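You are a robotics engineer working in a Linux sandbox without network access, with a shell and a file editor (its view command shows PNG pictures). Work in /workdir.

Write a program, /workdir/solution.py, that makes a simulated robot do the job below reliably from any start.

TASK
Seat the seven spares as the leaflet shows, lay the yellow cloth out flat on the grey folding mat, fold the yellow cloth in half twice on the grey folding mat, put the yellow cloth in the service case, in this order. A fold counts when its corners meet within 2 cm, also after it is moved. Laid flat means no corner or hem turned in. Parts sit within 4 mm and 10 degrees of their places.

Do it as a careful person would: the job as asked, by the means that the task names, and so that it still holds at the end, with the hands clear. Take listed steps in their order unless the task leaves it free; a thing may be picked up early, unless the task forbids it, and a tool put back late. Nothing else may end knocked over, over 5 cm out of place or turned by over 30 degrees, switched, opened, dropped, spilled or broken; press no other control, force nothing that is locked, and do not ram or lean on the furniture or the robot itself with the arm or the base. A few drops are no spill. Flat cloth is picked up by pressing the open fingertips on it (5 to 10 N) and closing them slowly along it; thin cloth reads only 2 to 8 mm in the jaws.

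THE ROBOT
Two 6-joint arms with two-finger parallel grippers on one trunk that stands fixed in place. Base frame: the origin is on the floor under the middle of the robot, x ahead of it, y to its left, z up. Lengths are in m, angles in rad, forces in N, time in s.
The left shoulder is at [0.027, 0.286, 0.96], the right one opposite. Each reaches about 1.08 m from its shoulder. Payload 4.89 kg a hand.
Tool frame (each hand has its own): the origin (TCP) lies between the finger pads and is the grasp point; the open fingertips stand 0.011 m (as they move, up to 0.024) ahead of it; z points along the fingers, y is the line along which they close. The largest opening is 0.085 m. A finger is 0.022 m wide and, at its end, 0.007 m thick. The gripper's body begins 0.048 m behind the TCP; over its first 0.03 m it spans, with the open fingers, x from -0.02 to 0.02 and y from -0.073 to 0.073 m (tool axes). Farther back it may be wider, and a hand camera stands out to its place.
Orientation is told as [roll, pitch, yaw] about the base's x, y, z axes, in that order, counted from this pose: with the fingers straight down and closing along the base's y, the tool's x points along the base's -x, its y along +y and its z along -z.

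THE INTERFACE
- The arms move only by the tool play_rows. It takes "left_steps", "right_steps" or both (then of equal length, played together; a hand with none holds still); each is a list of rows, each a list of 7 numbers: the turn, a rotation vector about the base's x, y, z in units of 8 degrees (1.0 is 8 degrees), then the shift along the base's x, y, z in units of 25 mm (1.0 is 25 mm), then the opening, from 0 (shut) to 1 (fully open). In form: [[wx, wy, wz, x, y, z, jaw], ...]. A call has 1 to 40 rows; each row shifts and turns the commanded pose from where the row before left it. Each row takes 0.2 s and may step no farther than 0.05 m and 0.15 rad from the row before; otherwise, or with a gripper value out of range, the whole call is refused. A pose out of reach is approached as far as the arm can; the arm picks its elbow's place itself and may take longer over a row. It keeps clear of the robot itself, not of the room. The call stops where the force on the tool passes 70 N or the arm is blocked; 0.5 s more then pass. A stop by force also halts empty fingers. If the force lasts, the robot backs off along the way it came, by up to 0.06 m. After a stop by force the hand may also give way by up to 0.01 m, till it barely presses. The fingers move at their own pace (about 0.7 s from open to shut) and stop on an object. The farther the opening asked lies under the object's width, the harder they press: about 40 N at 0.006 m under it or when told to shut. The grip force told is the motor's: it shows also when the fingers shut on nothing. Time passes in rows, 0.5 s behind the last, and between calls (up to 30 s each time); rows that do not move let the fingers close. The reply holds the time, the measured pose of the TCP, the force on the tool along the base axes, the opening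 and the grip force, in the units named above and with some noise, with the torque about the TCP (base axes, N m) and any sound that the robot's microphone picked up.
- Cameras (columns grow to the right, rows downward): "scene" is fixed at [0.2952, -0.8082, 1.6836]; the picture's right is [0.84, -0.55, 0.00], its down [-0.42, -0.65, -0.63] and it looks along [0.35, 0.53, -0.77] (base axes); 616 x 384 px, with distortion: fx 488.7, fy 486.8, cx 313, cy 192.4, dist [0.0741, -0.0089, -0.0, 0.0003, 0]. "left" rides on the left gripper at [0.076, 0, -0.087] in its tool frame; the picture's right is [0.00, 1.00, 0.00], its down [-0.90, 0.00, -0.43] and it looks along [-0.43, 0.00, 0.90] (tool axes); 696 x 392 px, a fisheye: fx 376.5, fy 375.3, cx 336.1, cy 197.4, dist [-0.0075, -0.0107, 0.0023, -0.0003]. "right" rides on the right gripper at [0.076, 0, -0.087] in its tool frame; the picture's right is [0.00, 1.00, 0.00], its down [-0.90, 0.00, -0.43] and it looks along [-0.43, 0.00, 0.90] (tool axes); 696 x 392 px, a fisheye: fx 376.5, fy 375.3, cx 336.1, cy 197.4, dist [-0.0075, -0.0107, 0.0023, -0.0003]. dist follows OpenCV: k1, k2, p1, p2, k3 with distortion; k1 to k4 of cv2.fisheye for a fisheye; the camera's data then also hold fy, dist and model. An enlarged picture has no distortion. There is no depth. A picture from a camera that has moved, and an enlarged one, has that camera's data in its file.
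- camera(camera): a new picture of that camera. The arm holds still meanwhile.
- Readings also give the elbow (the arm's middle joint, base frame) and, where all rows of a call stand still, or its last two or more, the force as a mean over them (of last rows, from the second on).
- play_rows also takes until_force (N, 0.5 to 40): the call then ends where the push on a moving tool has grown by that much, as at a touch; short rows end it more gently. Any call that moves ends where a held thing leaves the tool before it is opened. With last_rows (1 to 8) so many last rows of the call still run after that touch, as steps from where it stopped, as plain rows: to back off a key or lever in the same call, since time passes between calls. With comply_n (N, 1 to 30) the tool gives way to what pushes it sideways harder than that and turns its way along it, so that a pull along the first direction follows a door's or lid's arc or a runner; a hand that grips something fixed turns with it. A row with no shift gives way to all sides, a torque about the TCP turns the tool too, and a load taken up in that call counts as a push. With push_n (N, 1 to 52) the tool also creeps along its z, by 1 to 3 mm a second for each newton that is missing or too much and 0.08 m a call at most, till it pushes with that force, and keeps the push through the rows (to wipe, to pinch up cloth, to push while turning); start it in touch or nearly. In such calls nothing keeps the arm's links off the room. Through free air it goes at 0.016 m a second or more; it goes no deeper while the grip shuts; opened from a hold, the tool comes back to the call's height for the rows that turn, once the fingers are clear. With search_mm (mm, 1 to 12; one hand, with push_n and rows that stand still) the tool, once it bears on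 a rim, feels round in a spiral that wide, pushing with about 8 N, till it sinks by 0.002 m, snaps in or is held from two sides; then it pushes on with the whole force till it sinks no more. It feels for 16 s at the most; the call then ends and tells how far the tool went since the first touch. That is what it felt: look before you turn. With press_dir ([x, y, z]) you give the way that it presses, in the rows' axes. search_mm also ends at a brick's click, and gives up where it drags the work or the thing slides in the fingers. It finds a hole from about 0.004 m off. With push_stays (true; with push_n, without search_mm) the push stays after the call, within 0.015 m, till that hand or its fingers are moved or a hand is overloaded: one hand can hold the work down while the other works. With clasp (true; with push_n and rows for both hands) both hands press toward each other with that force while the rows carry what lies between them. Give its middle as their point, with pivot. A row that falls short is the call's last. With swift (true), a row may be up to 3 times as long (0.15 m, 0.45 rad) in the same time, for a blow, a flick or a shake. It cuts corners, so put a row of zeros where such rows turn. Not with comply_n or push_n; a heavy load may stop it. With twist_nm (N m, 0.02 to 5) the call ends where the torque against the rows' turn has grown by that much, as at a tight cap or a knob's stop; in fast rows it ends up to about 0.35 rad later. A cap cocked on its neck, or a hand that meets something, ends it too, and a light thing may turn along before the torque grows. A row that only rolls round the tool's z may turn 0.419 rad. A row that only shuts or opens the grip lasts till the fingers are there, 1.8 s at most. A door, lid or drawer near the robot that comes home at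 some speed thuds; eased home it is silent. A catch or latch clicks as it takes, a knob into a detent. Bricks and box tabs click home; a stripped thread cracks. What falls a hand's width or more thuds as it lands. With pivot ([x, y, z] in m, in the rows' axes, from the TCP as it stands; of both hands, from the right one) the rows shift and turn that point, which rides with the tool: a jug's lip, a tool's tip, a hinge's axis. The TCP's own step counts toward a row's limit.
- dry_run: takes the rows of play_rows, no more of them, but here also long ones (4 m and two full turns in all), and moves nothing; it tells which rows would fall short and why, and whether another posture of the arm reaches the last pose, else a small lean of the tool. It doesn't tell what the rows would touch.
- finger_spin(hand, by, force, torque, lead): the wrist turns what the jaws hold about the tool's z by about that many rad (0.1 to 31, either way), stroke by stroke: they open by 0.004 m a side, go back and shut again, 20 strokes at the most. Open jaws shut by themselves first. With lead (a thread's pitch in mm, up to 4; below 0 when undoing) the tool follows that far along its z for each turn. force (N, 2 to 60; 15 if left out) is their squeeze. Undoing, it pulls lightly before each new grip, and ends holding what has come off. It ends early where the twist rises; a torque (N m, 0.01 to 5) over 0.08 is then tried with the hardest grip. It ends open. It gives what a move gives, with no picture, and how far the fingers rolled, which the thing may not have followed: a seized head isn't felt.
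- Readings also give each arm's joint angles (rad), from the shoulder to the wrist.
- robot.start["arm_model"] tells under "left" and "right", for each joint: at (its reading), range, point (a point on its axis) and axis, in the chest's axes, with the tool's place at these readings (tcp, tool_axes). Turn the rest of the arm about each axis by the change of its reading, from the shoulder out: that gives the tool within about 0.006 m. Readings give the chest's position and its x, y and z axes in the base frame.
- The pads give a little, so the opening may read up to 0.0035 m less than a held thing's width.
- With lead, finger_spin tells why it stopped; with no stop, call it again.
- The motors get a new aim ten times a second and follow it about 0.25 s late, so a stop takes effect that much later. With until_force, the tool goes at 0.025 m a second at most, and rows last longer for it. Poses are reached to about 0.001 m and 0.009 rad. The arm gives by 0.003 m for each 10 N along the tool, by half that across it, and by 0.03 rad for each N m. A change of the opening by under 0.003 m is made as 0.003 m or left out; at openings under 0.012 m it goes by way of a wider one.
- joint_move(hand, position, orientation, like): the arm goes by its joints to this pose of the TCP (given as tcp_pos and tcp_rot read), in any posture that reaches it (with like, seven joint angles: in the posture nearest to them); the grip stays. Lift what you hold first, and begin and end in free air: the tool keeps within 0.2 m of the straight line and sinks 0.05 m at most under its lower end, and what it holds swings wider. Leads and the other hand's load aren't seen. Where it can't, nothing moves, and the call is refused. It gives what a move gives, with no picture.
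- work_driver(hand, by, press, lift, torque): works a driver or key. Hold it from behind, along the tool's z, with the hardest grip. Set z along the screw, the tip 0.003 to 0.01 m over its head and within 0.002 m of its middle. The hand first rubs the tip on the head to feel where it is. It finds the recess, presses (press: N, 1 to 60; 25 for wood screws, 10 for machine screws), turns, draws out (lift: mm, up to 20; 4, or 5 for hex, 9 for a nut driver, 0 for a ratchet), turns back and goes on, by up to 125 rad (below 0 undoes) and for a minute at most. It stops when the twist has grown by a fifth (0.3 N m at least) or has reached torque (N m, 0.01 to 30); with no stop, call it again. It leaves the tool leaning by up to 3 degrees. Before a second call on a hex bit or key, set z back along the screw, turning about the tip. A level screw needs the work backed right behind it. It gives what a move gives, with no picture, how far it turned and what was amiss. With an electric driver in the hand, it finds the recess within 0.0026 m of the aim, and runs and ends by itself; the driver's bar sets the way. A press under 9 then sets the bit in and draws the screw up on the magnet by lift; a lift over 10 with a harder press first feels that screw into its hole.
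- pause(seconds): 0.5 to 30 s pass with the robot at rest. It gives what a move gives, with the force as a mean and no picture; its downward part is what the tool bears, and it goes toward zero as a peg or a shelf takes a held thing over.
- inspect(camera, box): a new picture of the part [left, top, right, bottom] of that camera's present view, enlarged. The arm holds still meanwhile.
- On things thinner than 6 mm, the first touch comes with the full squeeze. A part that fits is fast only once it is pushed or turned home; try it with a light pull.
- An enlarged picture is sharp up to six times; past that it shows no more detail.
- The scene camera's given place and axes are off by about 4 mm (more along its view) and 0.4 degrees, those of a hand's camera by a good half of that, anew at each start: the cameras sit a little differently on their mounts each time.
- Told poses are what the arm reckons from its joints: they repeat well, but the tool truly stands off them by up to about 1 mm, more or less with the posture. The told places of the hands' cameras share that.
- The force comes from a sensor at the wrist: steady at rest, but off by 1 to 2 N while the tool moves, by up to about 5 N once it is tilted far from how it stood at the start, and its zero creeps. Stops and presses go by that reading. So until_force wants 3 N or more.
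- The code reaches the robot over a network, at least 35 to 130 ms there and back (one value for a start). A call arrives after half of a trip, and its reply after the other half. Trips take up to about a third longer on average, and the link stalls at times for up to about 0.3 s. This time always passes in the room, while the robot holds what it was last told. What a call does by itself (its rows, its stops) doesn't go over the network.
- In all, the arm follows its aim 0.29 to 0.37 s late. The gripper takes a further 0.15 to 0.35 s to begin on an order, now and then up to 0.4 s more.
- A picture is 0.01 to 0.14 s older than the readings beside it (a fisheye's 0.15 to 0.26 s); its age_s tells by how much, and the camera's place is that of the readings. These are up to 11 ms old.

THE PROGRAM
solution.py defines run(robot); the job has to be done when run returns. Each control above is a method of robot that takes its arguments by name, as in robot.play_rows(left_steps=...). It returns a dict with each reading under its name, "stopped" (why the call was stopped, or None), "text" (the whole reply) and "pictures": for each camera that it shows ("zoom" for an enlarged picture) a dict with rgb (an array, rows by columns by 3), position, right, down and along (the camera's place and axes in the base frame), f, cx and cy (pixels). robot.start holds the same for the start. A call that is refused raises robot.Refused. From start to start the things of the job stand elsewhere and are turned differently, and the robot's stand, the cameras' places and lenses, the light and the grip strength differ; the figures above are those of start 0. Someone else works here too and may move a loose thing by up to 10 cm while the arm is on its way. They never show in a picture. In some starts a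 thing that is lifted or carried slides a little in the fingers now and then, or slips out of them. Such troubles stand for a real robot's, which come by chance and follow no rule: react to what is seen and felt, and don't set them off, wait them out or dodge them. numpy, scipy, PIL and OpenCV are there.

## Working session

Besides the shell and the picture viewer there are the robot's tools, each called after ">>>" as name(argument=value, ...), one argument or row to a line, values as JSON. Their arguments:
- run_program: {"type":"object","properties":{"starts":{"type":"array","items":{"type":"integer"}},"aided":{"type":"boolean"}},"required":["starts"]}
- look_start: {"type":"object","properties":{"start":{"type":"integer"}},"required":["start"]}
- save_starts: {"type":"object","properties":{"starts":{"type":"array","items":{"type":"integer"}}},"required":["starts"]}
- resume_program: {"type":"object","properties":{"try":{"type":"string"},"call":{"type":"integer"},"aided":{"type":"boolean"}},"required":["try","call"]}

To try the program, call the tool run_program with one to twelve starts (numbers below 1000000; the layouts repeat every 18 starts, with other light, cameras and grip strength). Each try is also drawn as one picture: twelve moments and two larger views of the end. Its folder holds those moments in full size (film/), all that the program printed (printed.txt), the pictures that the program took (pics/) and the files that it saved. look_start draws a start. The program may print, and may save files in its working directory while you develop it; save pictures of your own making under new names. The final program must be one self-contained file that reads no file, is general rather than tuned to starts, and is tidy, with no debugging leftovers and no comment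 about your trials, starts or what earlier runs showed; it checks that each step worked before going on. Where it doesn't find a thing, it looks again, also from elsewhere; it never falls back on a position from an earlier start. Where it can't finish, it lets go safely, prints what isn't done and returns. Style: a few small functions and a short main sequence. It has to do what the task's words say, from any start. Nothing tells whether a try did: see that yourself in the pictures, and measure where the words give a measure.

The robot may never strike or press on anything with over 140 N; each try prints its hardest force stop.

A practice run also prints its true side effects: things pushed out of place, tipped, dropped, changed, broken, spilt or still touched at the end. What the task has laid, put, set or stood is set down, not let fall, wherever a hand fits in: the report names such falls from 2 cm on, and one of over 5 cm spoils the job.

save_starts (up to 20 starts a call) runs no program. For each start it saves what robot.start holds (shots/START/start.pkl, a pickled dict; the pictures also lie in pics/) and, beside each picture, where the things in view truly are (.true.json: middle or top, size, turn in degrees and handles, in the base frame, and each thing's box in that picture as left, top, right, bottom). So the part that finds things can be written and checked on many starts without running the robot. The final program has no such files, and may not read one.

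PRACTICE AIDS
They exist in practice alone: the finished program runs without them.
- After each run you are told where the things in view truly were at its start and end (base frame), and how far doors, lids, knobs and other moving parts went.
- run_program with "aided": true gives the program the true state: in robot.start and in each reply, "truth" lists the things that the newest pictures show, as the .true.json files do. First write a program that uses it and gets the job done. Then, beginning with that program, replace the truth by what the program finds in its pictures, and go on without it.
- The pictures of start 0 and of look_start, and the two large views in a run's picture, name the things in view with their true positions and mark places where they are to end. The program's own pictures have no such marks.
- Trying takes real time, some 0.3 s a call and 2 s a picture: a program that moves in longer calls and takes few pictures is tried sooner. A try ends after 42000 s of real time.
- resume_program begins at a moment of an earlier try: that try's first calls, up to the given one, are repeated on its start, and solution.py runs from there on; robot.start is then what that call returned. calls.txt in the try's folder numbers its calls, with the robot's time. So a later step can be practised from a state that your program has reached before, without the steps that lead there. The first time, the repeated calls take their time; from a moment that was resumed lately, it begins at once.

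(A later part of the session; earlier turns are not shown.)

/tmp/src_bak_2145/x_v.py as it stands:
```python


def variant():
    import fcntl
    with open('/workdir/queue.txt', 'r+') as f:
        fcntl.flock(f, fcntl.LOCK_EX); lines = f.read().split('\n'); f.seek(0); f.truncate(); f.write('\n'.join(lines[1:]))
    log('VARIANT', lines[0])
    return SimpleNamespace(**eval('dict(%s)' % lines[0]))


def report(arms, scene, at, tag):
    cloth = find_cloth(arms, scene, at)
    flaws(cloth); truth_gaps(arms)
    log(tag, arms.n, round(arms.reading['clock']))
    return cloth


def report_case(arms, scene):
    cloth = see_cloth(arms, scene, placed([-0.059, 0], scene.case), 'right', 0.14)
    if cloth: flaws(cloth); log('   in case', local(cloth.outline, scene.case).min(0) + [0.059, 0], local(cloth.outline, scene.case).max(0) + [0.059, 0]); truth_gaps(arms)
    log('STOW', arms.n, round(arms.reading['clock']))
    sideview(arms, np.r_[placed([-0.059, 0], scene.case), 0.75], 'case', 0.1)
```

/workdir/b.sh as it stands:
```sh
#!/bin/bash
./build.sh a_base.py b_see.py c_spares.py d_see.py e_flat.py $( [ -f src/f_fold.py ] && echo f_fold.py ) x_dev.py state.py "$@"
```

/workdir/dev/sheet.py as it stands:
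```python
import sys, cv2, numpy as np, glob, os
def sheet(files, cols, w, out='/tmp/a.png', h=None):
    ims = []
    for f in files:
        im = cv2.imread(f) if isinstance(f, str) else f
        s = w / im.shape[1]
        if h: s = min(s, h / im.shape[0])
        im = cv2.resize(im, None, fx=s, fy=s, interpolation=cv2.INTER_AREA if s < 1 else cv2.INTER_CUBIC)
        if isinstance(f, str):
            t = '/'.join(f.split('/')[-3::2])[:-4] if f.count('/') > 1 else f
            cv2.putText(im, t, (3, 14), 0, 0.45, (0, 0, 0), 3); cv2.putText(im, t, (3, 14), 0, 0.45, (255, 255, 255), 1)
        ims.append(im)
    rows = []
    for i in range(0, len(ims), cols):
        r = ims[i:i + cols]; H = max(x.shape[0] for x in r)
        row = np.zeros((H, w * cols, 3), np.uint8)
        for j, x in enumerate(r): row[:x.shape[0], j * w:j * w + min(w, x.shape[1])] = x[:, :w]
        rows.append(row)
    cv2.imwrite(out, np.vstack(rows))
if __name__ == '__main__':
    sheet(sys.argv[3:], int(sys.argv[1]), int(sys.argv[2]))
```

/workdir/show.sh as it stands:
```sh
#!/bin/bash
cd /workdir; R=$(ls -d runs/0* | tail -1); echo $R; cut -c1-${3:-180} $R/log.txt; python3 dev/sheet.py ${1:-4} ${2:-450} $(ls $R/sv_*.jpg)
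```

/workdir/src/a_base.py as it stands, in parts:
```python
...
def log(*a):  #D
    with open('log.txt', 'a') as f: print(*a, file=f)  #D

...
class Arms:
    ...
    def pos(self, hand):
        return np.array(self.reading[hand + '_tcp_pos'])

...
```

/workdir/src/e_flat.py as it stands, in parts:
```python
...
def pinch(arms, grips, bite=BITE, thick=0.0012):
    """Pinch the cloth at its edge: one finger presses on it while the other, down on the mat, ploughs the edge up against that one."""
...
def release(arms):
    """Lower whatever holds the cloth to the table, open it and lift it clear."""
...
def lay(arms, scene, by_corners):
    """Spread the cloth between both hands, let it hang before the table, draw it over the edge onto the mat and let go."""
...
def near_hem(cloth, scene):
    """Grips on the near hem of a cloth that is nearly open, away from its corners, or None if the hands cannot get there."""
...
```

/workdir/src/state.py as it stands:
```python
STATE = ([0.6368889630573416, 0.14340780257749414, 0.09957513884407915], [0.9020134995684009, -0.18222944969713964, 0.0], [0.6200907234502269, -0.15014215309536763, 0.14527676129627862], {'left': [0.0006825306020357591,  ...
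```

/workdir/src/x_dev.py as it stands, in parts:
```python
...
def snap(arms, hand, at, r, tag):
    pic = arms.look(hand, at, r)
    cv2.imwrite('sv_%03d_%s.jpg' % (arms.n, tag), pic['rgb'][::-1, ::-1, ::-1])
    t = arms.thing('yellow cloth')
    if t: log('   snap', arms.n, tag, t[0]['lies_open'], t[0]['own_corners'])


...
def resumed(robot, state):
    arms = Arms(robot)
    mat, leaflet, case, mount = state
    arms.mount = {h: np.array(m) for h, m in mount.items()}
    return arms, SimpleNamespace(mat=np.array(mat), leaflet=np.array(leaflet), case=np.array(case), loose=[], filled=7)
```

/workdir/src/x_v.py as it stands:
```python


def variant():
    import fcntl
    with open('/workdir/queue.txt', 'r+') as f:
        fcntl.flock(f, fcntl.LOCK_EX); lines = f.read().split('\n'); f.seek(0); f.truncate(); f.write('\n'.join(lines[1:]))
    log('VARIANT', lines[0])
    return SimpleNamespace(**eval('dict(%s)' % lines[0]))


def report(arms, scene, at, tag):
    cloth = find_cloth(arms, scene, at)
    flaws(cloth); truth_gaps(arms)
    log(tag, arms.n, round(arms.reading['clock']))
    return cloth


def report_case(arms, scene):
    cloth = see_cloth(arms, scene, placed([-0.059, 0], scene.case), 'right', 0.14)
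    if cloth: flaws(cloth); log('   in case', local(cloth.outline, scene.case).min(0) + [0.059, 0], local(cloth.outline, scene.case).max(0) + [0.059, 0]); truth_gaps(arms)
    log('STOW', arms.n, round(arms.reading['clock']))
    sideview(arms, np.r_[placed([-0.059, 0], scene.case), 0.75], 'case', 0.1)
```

View /tmp/a.png

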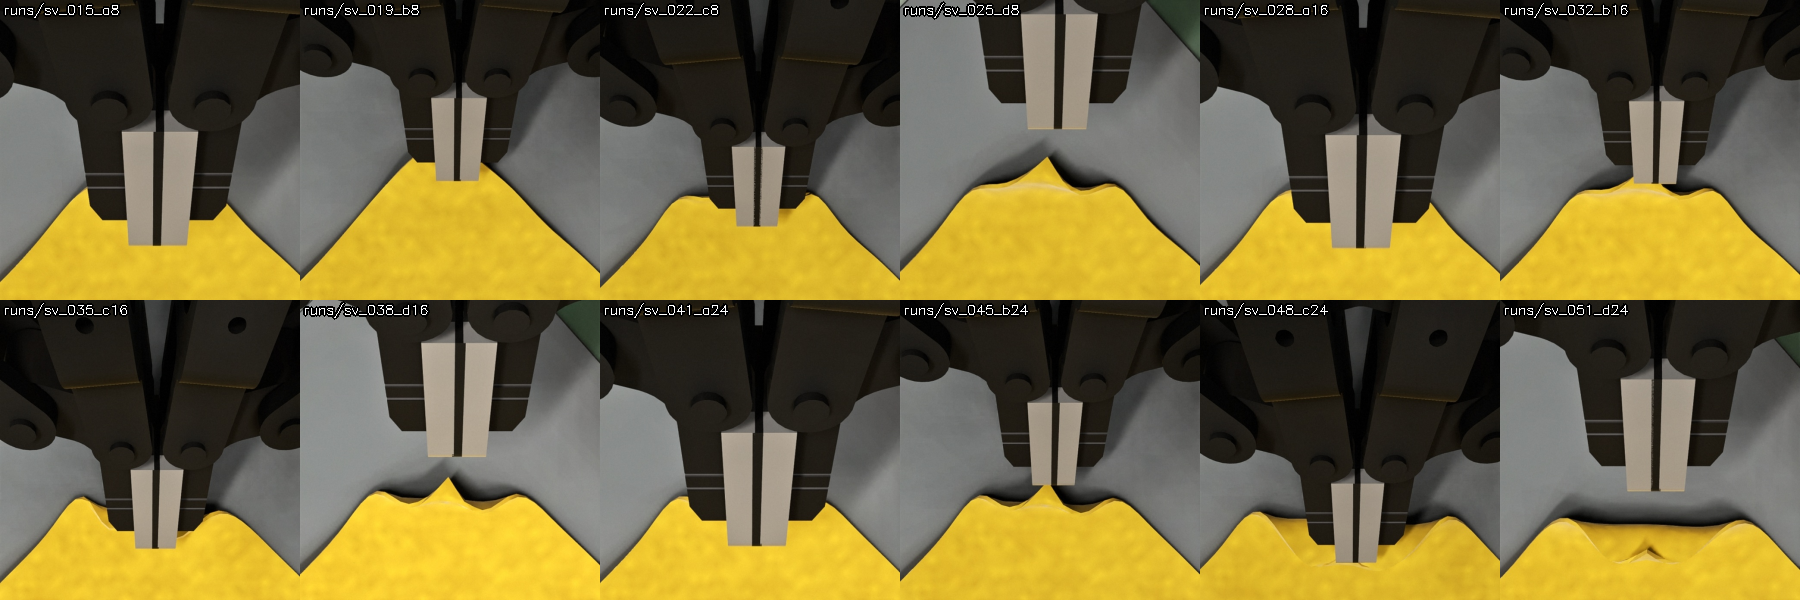

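```bash
cd /workdir; cat > src/m_v4.py <<'E'


def run(robot):
    arms, scene = resumed(robot, STATE)
    for bite in (0.024, 0.037, 0.029, 0.019):
        cloth = report(arms, scene, scene.mat, 'START')
        hem = near_hem(cloth, scene)
        if not hem: break
        log('BITE', bite)
        if pinch(arms, hem, bite):
            snap(arms, 'left', arms.pos('left') - [0, 0, 0.02], 0.04, 'held%d' % (bite * 1000))
            snap(arms, 'right', arms.pos('right') - [0, 0, 0.02], 0.04, 'held%d' % (bite * 1000))
            lay(arms, scene, False)
            snap(arms, 'left', np.r_[arms.pos('left')[:2] - [0.02, 0], 0.75], 0.05, 'laid%d' % (bite * 1000))
        release(arms)
    cloth = report(arms, scene, scene.mat, 'END')
E
./b.sh x_v.py m_v4.py
```

```text
1485 solution.py
```

>>> resume_program(
  try="044_start2",
  call=227,
  aided=true,
)

```text
start 2: the program ran to its end; ended at 622 s after 104 calls; force stops 0; side effects: none; picture: runs/071_start2/film.png
truly, at the start (base frame, m): oil bottle middle [0.721, -0.407, 0.782], turned 119.0 degrees; grease pot middle [0.813, -0.306, 0.762], turned 61.0 degrees; filter cartridge middle [0.666, -0.454, 0.764], turned -89.0 degrees; spare relay middle [0.462, -0.425, 0.762], turned 104.0 degrees; shock absorber middle [0.487, -0.337, 0.77], turned 34.0 degrees; suction cup middle [0.615, -0.368, 0.761], turned 58.0 degrees; suction cup middle [0.552, -0.362, 0.761], turned -19.0 degrees; yellow cloth middle [0.602, 0.429, 0.756], its own corners [[0.614, 0.514, 0.741], [0.58, 0.437, 0.741], [0.576, 0.295, 0.743], [0.517, 0.454, 0.744]], 29% lying open; grey folding mat top [0.638, 0.143, 0.742], turned -90.0 degrees; case top [0.561, -0.15, 0.744], turned -90.0 degrees; service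 case middle [0.62, -0.15, 0.752], turned -90.0 degrees
truly, at the end (base frame, m): oil bottle middle [0.721, -0.407, 0.782], turned 119.0 degrees; grease pot middle [0.813, -0.306, 0.762], turned 61.0 degrees; filter cartridge middle [0.666, -0.454, 0.764], turned -89.0 degrees; spare relay middle [0.462, -0.425, 0.762], turned 104.0 degrees; shock absorber middle [0.487, -0.337, 0.77], turned 34.0 degrees; suction cup middle [0.615, -0.368, 0.761], turned 58.0 degrees; suction cup middle [0.552, -0.362, 0.761], turned -19.0 degrees; yellow cloth middle [0.597, 0.229, 0.757], its own corners [[0.516, 0.233, 0.764], [0.734, 0.275, 0.743], [0.551, 0.272, 0.743], [0.599, 0.162, 0.759]], 31% lying open; grey folding mat top [0.638, 0.143, 0.742], turned -90.0 degrees; case top [0.561, -0.15, 0.744], turned -90.0 degrees; service case middle [0.62, -0.15, 0.752], turned -90.0 degrees
```

```bash
cd /workdir; ./show.sh 8 230 150 | grep -v "edge\|span\|hem \|snap"
```

```text
runs/071_start2
   cloth 5 left area 1.01 0.97 [[0.477, 0.282, 0.744], [0.752, 0.278, 0.749], [0.749, 0.006, 0.752], [0.474, 0.014, 0.743]]
   flaws [] sides [0.2782 0.2735 0.2745 0.2716] diag [0.387 0.39 ]
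   GAPS [275, 275, 272, 268, 388, 383] 2d [275, 275, 272, 268, 388, 383] z [1. 6. 9. 0.] 0.97
START 5 443
BITE 0.024
 12  456s(1049) shut     left  p=[0.4934 0.2414 0.7669] a=[-91.   0.   3.] w=0.0020 F=[ 1.6 -2.1  8.1] g=38
 12  456s(1049) shut     right p=[0.4909 0.056  0.7678] a=[89. -0. -3.] w=0.0017 F=[0.7 0.5 6.5] g=38
 13  457s(1054) pinch    left  p=[0.4928 0.2416 0.785 ] a=[-91.  -0.   3.] w=0.0020 F=[ 1.2 -1.   0. ] g=38
 13  457s(1054) pinch    right p=[0.4903 0.0549 0.7849] a=[89. -0. -3.] w=0.0017 F=[ 0.   0.5 -0.1] g=38
 22  472s(1111) laid     left  p=[0.7448 0.237  0.8363] a=[-90.  -0.   0.] w=0.0853 F=[ 1.  -0.5  0.3] g=0
 22  472s(1111) laid     right p=[0.745  0.05   0.8367] a=[90. -0. -0.] w=0.0853 F=[ 0.4 -0.2  0. ] g=0
   cloth 28 left area 0.98 0.95 [[0.759, 0.265, 0.747], [0.484, 0.265, 0.743], [0.493, -0.01, 0.743], [0.761, 0.016, 0.763]]
   flaws [([0.754, 0.269], 46, 79), ([0.753, 0.266], 46, 21)] sides [0.2754 0.2577 0.2691 0.2801] diag [0.38  0.385]
   GAPS [275, 270, 275, 250, 383, 373] 2d [275, 269, 275, 249, 383, 372] z [ 4.  0.  0. 20.] 0.95
START 28 482
BITE 0.037
 35  499s(1163) shut     left  p=[0.5115 0.223  0.7669] a=[-88.  -0.   3.] w=0.0024 F=[-5.1  0.5 22.1] g=38
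 35  499s(1163) shut     right p=[0.5182 0.0373 0.7676] a=[92.  0. -3.] w=0.0061 F=[-3.2 -0.9  9.9] g=4
 36  501s(1171) pinch    left  p=[0.5117 0.2229 0.786 ] a=[-88.  -0.   3.] w=0.0024 F=[ 1.5 -0.7 -0.4] g=38
 36  501s(1171) pinch    right p=[0.5188 0.0367 0.7849] a=[92.  0. -3.] w=0.0024 F=[ 0.5  0.3 -0.1] g=38
 45  516s(1234) laid     left  p=[0.7461 0.2368 0.836 ] a=[-90.  -0.  -0.] w=0.0853 F=[ 1.1 -0.2  0.6] g=0
 45  516s(1234) laid     right p=[0.7456 0.0501 0.8367] a=[90. -0.  0.] w=0.0853 F=[-0.1  0.4 -0.5] g=0
   cloth 51 left area 1.00 0.96 [[0.494, 0.287, 0.743], [0.767, 0.277, 0.753], [0.757, 0.004, 0.757], [0.486, 0.017, 0.743]]
   flaws [([0.756, 0.1], -3, 17), ([0.753, 0.05], -3, 13), ([0.762, 0.221], -3, 12)] sides [0.2645 0.2763 0.2727 0.2742] diag [0.386 0.383]
   GAPS [273, 272, 273, 270, 387, 383] 2d [273, 271, 273, 270, 386, 383] z [ 0. 10. 14.  0.] 0.96
START 51 526
BITE 0.029
 58  539s(1269) shut     left  p=[0.5129 0.2426 0.7676] a=[-91.  -0.   3.] w=0.0024 F=[ 1.9 -0.8  1.2] g=38
 58  539s(1269) shut     right p=[0.5129 0.0562 0.7696] a=[89.  0. -4.] w=0.0027 F=[ 3.6 -4.2  9.5] g=37
 59  540s(1276) pinch    left  p=[0.5133 0.2427 0.7849] a=[-91.  -0.   3.] w=0.0024 F=[ 1.4 -1.1  0.7] g=38
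 59  540s(1276) pinch    right p=[0.5107 0.0579 0.7852] a=[89.  0. -3.] w=0.0024 F=[ 0.5 -0.4 -0.1] g=36
 68  556s(1345) laid     left  p=[0.7444 0.236  0.8373] a=[-90.  -0.   0.] w=0.0853 F=[ 0.3 -1.3  0.3] g=0
 68  556s(1345) laid     right p=[0.7448 0.0509 0.8372] a=[90. -0.  0.] w=0.0853 F=[0.8 0.3 0.6] g=0
   cloth 74 left area 1.00 0.97 [[0.761, 0.274, 0.746], [0.486, 0.272, 0.743], [0.492, -0.004, 0.743], [0.745, 0.019, 0.767]]
   flaws [([0.765, 0.008], -43, 31)] sides [0.2752 0.2663 0.2751 0.2793] diag [0.387 0.388]
   GAPS [275, 255, 276, 256, 387, 363] 2d [275, 254, 276, 256, 387, 362] z [ 3.  0.  0. 24.] 0.97
START 74 566
BITE 0.019
 81  582s(1396) shut     left  p=[0.4943 0.2314 0.7676] a=[-89.   0.   3.] w=0.0000 F=[1.7 0.4 2.3] g=30
 81  582s(1396) shut     right p=[0.4996 0.0432 0.7678] a=[92.  0. -3.] w=0.0017 F=[-0.9 -2.4  5.5] g=1
  STOPPED 82 stopped in row 2 (left hand): the held thing left the tool; the commanded pose is now the measured one
 82  583s(1400) pinch    left  p=[0.4948 0.2308 0.7852] a=[-89.   0.   3.] w=0.0000 F=[ 0.9 -0.2 -0.2] g=30
 82  583s(1400) pinch    right p=[0.5    0.044  0.7849] a=[92.  0. -3.] w=0.0017 F=[1.1 0.3 0. ] g=1
 87  596s(1445) shut     left  p=[0.4973 0.2341 0.768 ] a=[-89.  -0.   3.] w=0.0020 F=[ 1.4 -0.5  1.6] g=5
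 88  597s(1449) pinch    left  p=[0.4976 0.2336 0.7856] a=[-89.  -0.   3.] w=0.0020 F=[ 1.1 -1.4  0.5] g=5
 95  609s(1488) laid     left  p=[0.7449 0.2382 0.8362] a=[-90.  -0.  -0.] w=0.0853 F=[ 1.7 -0.4 -0.4] g=0
 95  609s(1488) laid     right p=[0.7453 0.0489 0.8369] a=[90.  0. -0.] w=0.0853 F=[-0.2 -0.3 -0.1] g=0
   cloth 104 left area 0.32 0.31 [[0.516, 0.233, 0.764], [0.734, 0.275, 0.743], [0.551, 0.272, 0.743], [0.599, 0.162, 0.759]]
   flaws [([0.583, 0.181], -93, 120), ([0.681, 0.196], -39, 87), ([0.745, 0.269], 14, 45), ([0.506, 0.151], -131, 43), ([0.713, 0.225], -39, 48), ([0.
   GAPS [223, 121, 183, 109, 56, 177] 2d [222, 120, 183, 109, 52, 176] z [21.  0.  0. 16.] 0.31
END 104 622
```

View /tmp/a.png

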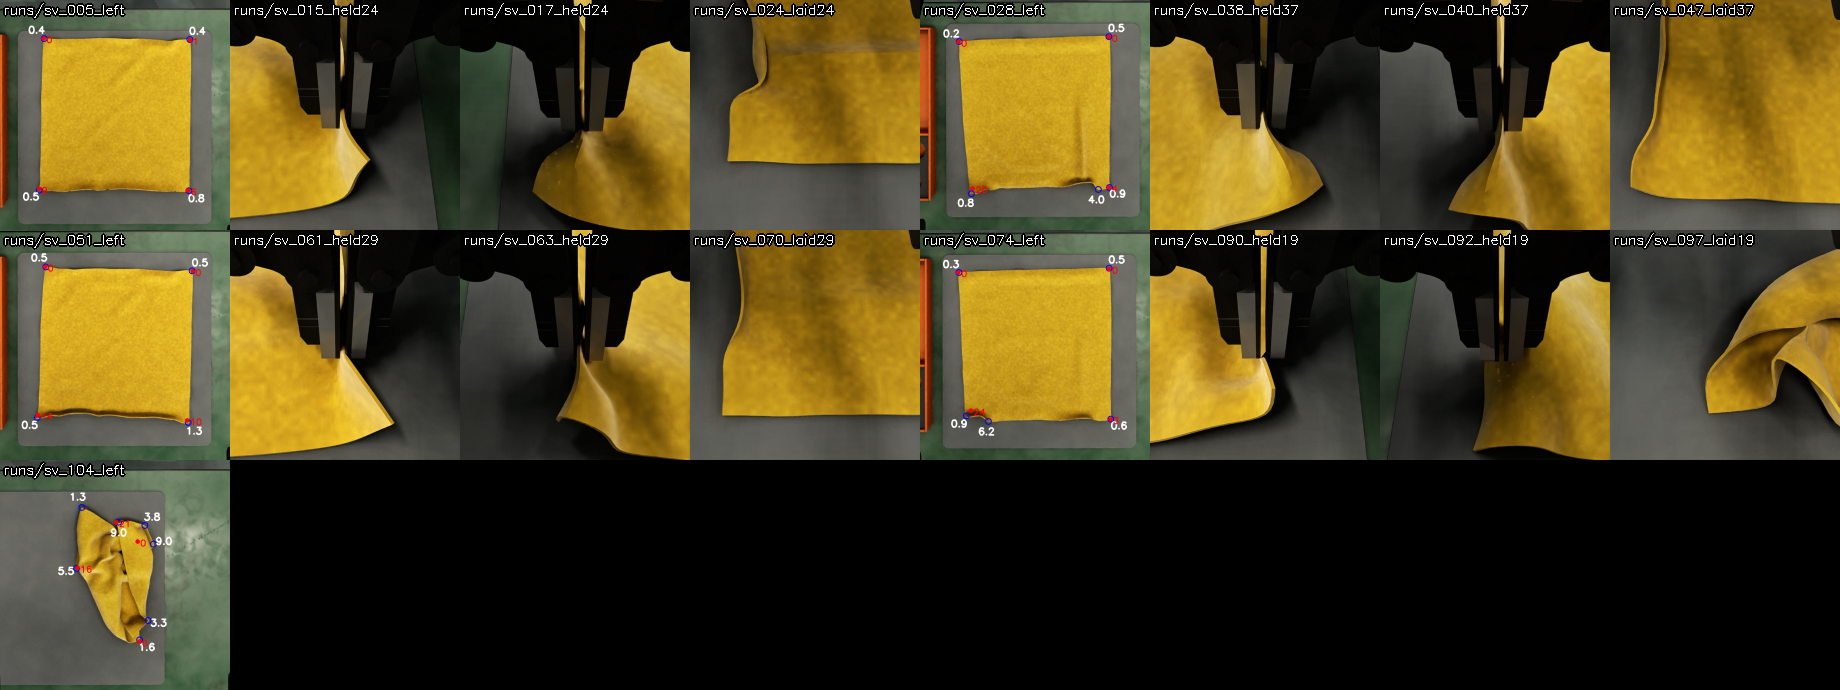

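```bash
cd /workdir; ls; wc -l src/*.py; cat src/a_base.py
```

```text
b.sh
build.sh
dev
pics
queue.txt
runs
shots
show.sh
show2.sh
solution.py
src
start0
   197 src/a_base.py
   135 src/b_see.py
   460 src/c_spares.py
   165 src/d_see.py
   296 src/e_flat.py
   138 src/f_fold.py
    17 src/m_cal.py
    13 src/m_cloth.py
    14 src/m_drop.py
    13 src/m_flat.py
    14 src/m_spares.py
    35 src/m_v1.py
    12 src/m_v2.py
    39 src/m_v3.py
    16 src/m_v4.py
    50 src/m_w1.py
    46 src/m_w2.py
    12 src/m_w3.py
     6 src/m_w4.py
    35 src/m_w5.py
    29 src/m_w6.py
    31 src/m_x1.py
    28 src/m_x2.py
    22 src/m_x3.py
    30 src/m_x4.py
    26 src/m_x5.py
    33 src/m_y1.py
    49 src/m_y2.py
    25 src/m_y3.py
    20 src/m_y4.py
    22 src/m_y5.py
    18 src/m_z1.py
    40 src/m_z2.py
    31 src/m_z3.py
    37 src/m_z4.py
    26 src/m_z5.py
     2 src/state.py
    54 src/x_dev.py
    47 src/x_prim.py
    22 src/x_v.py
    52 src/x_w.py
  2357 total
"""Pack the service case: seat the seven spares, then flatten the cloth, fold it twice and stow it."""
from collections import namedtuple
from itertools import chain, permutations
from types import SimpleNamespace

import cv2
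import numpy as np
from scipy.ndimage import gaussian_filter1d, maximum_filter1d
from scipy.optimize import least_squares
from scipy.spatial.transform import Rotation
import pickle, time  #D
T0 = time.time()  #D
np.set_printoptions(precision=4, suppress=True, linewidth=200)  #D
def log(*a):  #D
    with open('log.txt', 'a') as f: print(*a, file=f)  #D

HANDS = ('left', 'right')
ARM_ROOT = {'left': np.array([0.06, 0.42, 0.96]), 'right': np.array([0.06, -0.42, 0.96])}
OPEN = 0.085
TABLE = 0.74


class Unfinished(Exception):
    """A step of the job could not be done."""


# ---------------------------------------------------------------- geometry

def wrap(angle, period=360):
    return (angle + period / 2) % period - period / 2


def heading(v):
    return np.degrees(np.arctan2(v[1], v[0]))


def along(degrees):
    return np.array([np.cos(np.radians(degrees)), np.sin(np.radians(degrees))])


def norm(v):
    return np.linalg.norm(v, axis=-1)


def unit(v):
    return np.asarray(v, float) / (norm(v)[..., None] + 1e-12)


def turned(points, degrees):
    c, s = along(degrees)
    return np.asarray(points, float) @ np.array([[c, s], [-s, c]])


def placed(points, pose):
    """Points given in the frame of a thing at pose (x, y, turn), in the base frame."""
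    return pose[:2] + turned(points, pose[2])


def local(points, pose):
    """The reverse of placed."""
    return turned(np.asarray(points)[..., :2] - pose[:2], -pose[2])


def axes(yaw, pitch=0, roll=0):
    """Tool axes; pitch swings the fingers forward and roll to the left, as seen at that yaw."""
    return Rotation.from_euler('xyz', [roll, -pitch, yaw], degrees=True).as_matrix() @ np.diag([-1, 1, -1])


def tip_ahead(opening):
    return np.interp(opening, [0, 0.02, 0.04, 0.06, OPEN], [0.0245, 0.024, 0.022, 0.0185, 0.011])


def reaches(hand, point, yaw, pitch=0, roll=0):
    """Whether the upper arm and forearm can span the way to the wrist in this pose."""
    fingers = axes(yaw, pitch, roll)[:, 2]
    wrist = point - 0.2421 * fingers - ARM_ROOT[hand]
    offset = np.degrees(np.arcsin(min(1, 0.134 / norm(wrist[:2]))))
    ahead = np.r_[along(heading(wrist) + (offset if hand == 'left' else -offset)), 0]
    link = unit(np.cross(fingers, [-ahead[1], ahead[0], 0]))
    span = wrist - 0.1 * link * np.sign(link @ ahead)
    return np.hypot(span @ ahead, span[2]) < 0.797


def lean(hand, point, yaw, level=False):
    """The least (pitch, roll) that brings a point within reach; level keeps both fingertips equally high."""
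    way = along(heading(point - ARM_ROOT[hand]) - yaw)
    if level:
        way = np.array([np.sign(way[0]), 0])
    return way * next((tilt for tilt in range(50) if reaches(hand, point, yaw, *way * tilt)), 50)


# ---------------------------------------------------------------- the robot

class Arms:
    """Moves and looks. A goal holds any of: p (place), by (shift), yaw, tilt (pitch, roll), w (opening)."""

    def __init__(self, robot):
        self.robot, self.reading = robot, robot.start
        if 'left_tcp_pos' not in self.reading: self.reading = robot.pause(seconds=0.5)  #D
        self.jaw = {hand: OPEN for hand in HANDS}
        self.jaw = {h: min(OPEN, self.width(h)) if self.width(h) > 0.012 else 0. for h in HANDS}  #D
        self.lens = {hand: robot.camera(camera=hand)['pictures'][hand] for hand in HANDS}
        self.mount = {hand: np.zeros(6) for hand in HANDS}
        self.n = 2; self.truth = None  #D

    def pos(self, hand):
        return np.array(self.reading[hand + '_tcp_pos'])

    def angles(self, hand):
        roll, pitch, yaw = np.degrees(self.reading[hand + '_tcp_rot'])
        middle = -35 if hand == 'left' else 35
        return np.array([middle + wrap(yaw - middle), -pitch, roll])

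    def width(self, hand):
        return self.reading[hand + '_width']

    def say(s, tag, *hs):  #D
        for h in hs: log('%3d %4.0fs(%4.0f) %-8s %-5s p=%s a=%s w=%.4f F=%s g=%.0f' % (s.n, s.reading['clock'], time.time() - T0, tag, h, s.pos(h), s.angles(h).round(), s.width(h), np.array(s.reading[h + '_ft_force']), s.reading[h + '_finger_force']))  #D
    def thing(s, name):  #D
        return [t for t in s.truth or [] if name in t['name']]  #D
    def rows(self, legs, step):
        """Rows for the legs, each a dict of goals by hand, and where they end."""
        now = {hand: np.r_[self.pos(hand), self.angles(hand), self.jaw[hand]]
               for hand in HANDS if any(hand in leg for leg in legs)}
        rows = {hand: [] for hand in now}
        for leg in legs:
            then = {}
            for hand, old in now.items():
                goal = leg.get(hand, {})
                point = goal.get('p', old[:3]) + np.array(goal.get('by', (0, 0, 0)))
                yaw = goal.get('yaw', old[3])
                tilt = goal.get('tilt', lean(hand, point, yaw) if 'p' in goal else old[4:6])
                then[hand] = np.r_[point, yaw, tilt, goal.get('w', old[6])]
            count = leg.get('n') or int(max(max(norm((then[h] - now[h])[:3]) / leg.get('step', step),
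                                                norm((then[h] - now[h])[3:6]) / 7.5) for h in now)) + 1
            for hand in now:
                path = np.linspace(now[hand], then[hand], count + 1)
                for a, b in zip(path, path[1:]):
                    turn = Rotation.from_matrix(axes(*b[3:6]) @ axes(*a[3:6]).T).as_rotvec(degrees=True)
                    opening = b[6] if 'n' in leg else then[hand][6]
                    rows[hand].append(np.r_[turn / 8, (b - a)[:3] / 0.025, np.clip(opening / OPEN, 0, 1)].tolist())
            now = then
        return rows, now

    def move(self, *legs, step=0.045, **options):
        """Play the legs; tells whether every hand got to its goal."""
        rows, end = self.rows(legs, step)
        for first in range(0, len(next(iter(rows.values()))), 40):
            steps = {hand + '_steps': rows[hand][first:first + 40] for hand in rows}
            self.reading = self.robot.play_rows(**steps, **options)
            self.n += 1  #D
            if self.reading['stopped']:
                if 'as much as was asked' not in self.reading['stopped']: log('  STOPPED', self.n, self.reading['stopped'])  #D
                break
        self.jaw.update({hand: end[hand][6] for hand in end})
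        for h in end:  #D
            if norm(end[h][:3] - self.pos(h)) > 0.008 and not options: log('  SHORT', self.n, h, end[h], self.pos(h), self.angles(h), [l for l in self.reading['text'].split('\n') if not l.startswith(('left_', 'right_', 'chest', 'clock'))])  #D
        if 'sound' in self.reading['text'] or 'hear' in self.reading['text']: log('  SOUND', self.n, [l for l in self.reading['text'].split('\n') if 'sound' in l or 'hear' in l])  #D
        return not self.reading['stopped'] and all(norm(end[hand][:3] - self.pos(hand)) < 0.006 for hand in end)

    def go(self, hand, *goals, **options):
        return self.move(*[{hand: goal} for goal in goals], **options)

    def park(self, hand):
        """Lift a hand and draw it back to its own side."""
        here = self.pos(hand)
        self.go(hand, dict(p=[*here[:2], max(here[2], TABLE + 0.2)]),
                dict(p=[0.38, 0.58 if hand == 'left' else -0.58, TABLE + 0.42], yaw=0))

    def look(self, hand, at=None, radius=None):
        """A still picture from a hand: its whole view, or enlarged round a point."""
        self.reading = self.robot.pause(seconds=0.5)
        if at is None:
            reply = self.robot.camera(camera=hand)
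            self.n += 2; self.truth = reply.get('truth')  #D
            return trued(reply['pictures'][hand], self.mount[hand])
        frame = axes(*self.angles(hand))
        right, down, ahead = np.array([[0, 1, 0], [-0.9, 0, -0.43], [-0.43, 0, 0.9]]) @ frame.T
        view = dict(self.lens[hand], position=self.pos(hand) + frame @ [0.076, 0, -0.087],
                    right=right, down=down, along=ahead)
        rim = project(view, [np.add(at, [*radius * along(a), 0]) for a in range(0, 360, 30)])
        low = np.clip(rim.min(0), 0, [636, 332])
        high = np.clip(rim.max(0), low + 60, [696, 392])
        reply = self.robot.inspect(camera=hand, box=[int(v) for v in (*low, *high)])
        self.n += 2; self.truth = reply.get('truth')  #D
        return trued(reply['pictures']['zoom'], self.mount[hand])

    def view(self, hand, at, radius, height, yaw=0, pitch=0, back=0.03):
        """Bring a hand as nearly over a point as it reaches, height above the table, and look at the point."""
        point = np.r_[at[:2] - along(yaw) * (back + height * np.tan(np.radians(pitch))), TABLE + height]
        while not reaches(hand, point, yaw, *lean(hand, point, yaw).clip(-10, 10) + [pitch, 0]):
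            point[:2] -= 0.005 * unit(point[:2] - ARM_ROOT[hand][:2])
        tilt = (pitch, 0) if reaches(hand, point, yaw, pitch) else lean(hand, point, yaw).clip(-10, 10) + [pitch, 0]
        here = self.pos(hand)
        rise = [dict(p=[*here[:2], min(point[2], TABLE + 0.16)])] if here[2] < min(point[2], TABLE + 0.14) - 0.005 else []
        self.go(hand, *rise, dict(p=point, yaw=yaw, tilt=tilt))
        return self.look(hand, at, radius)
```

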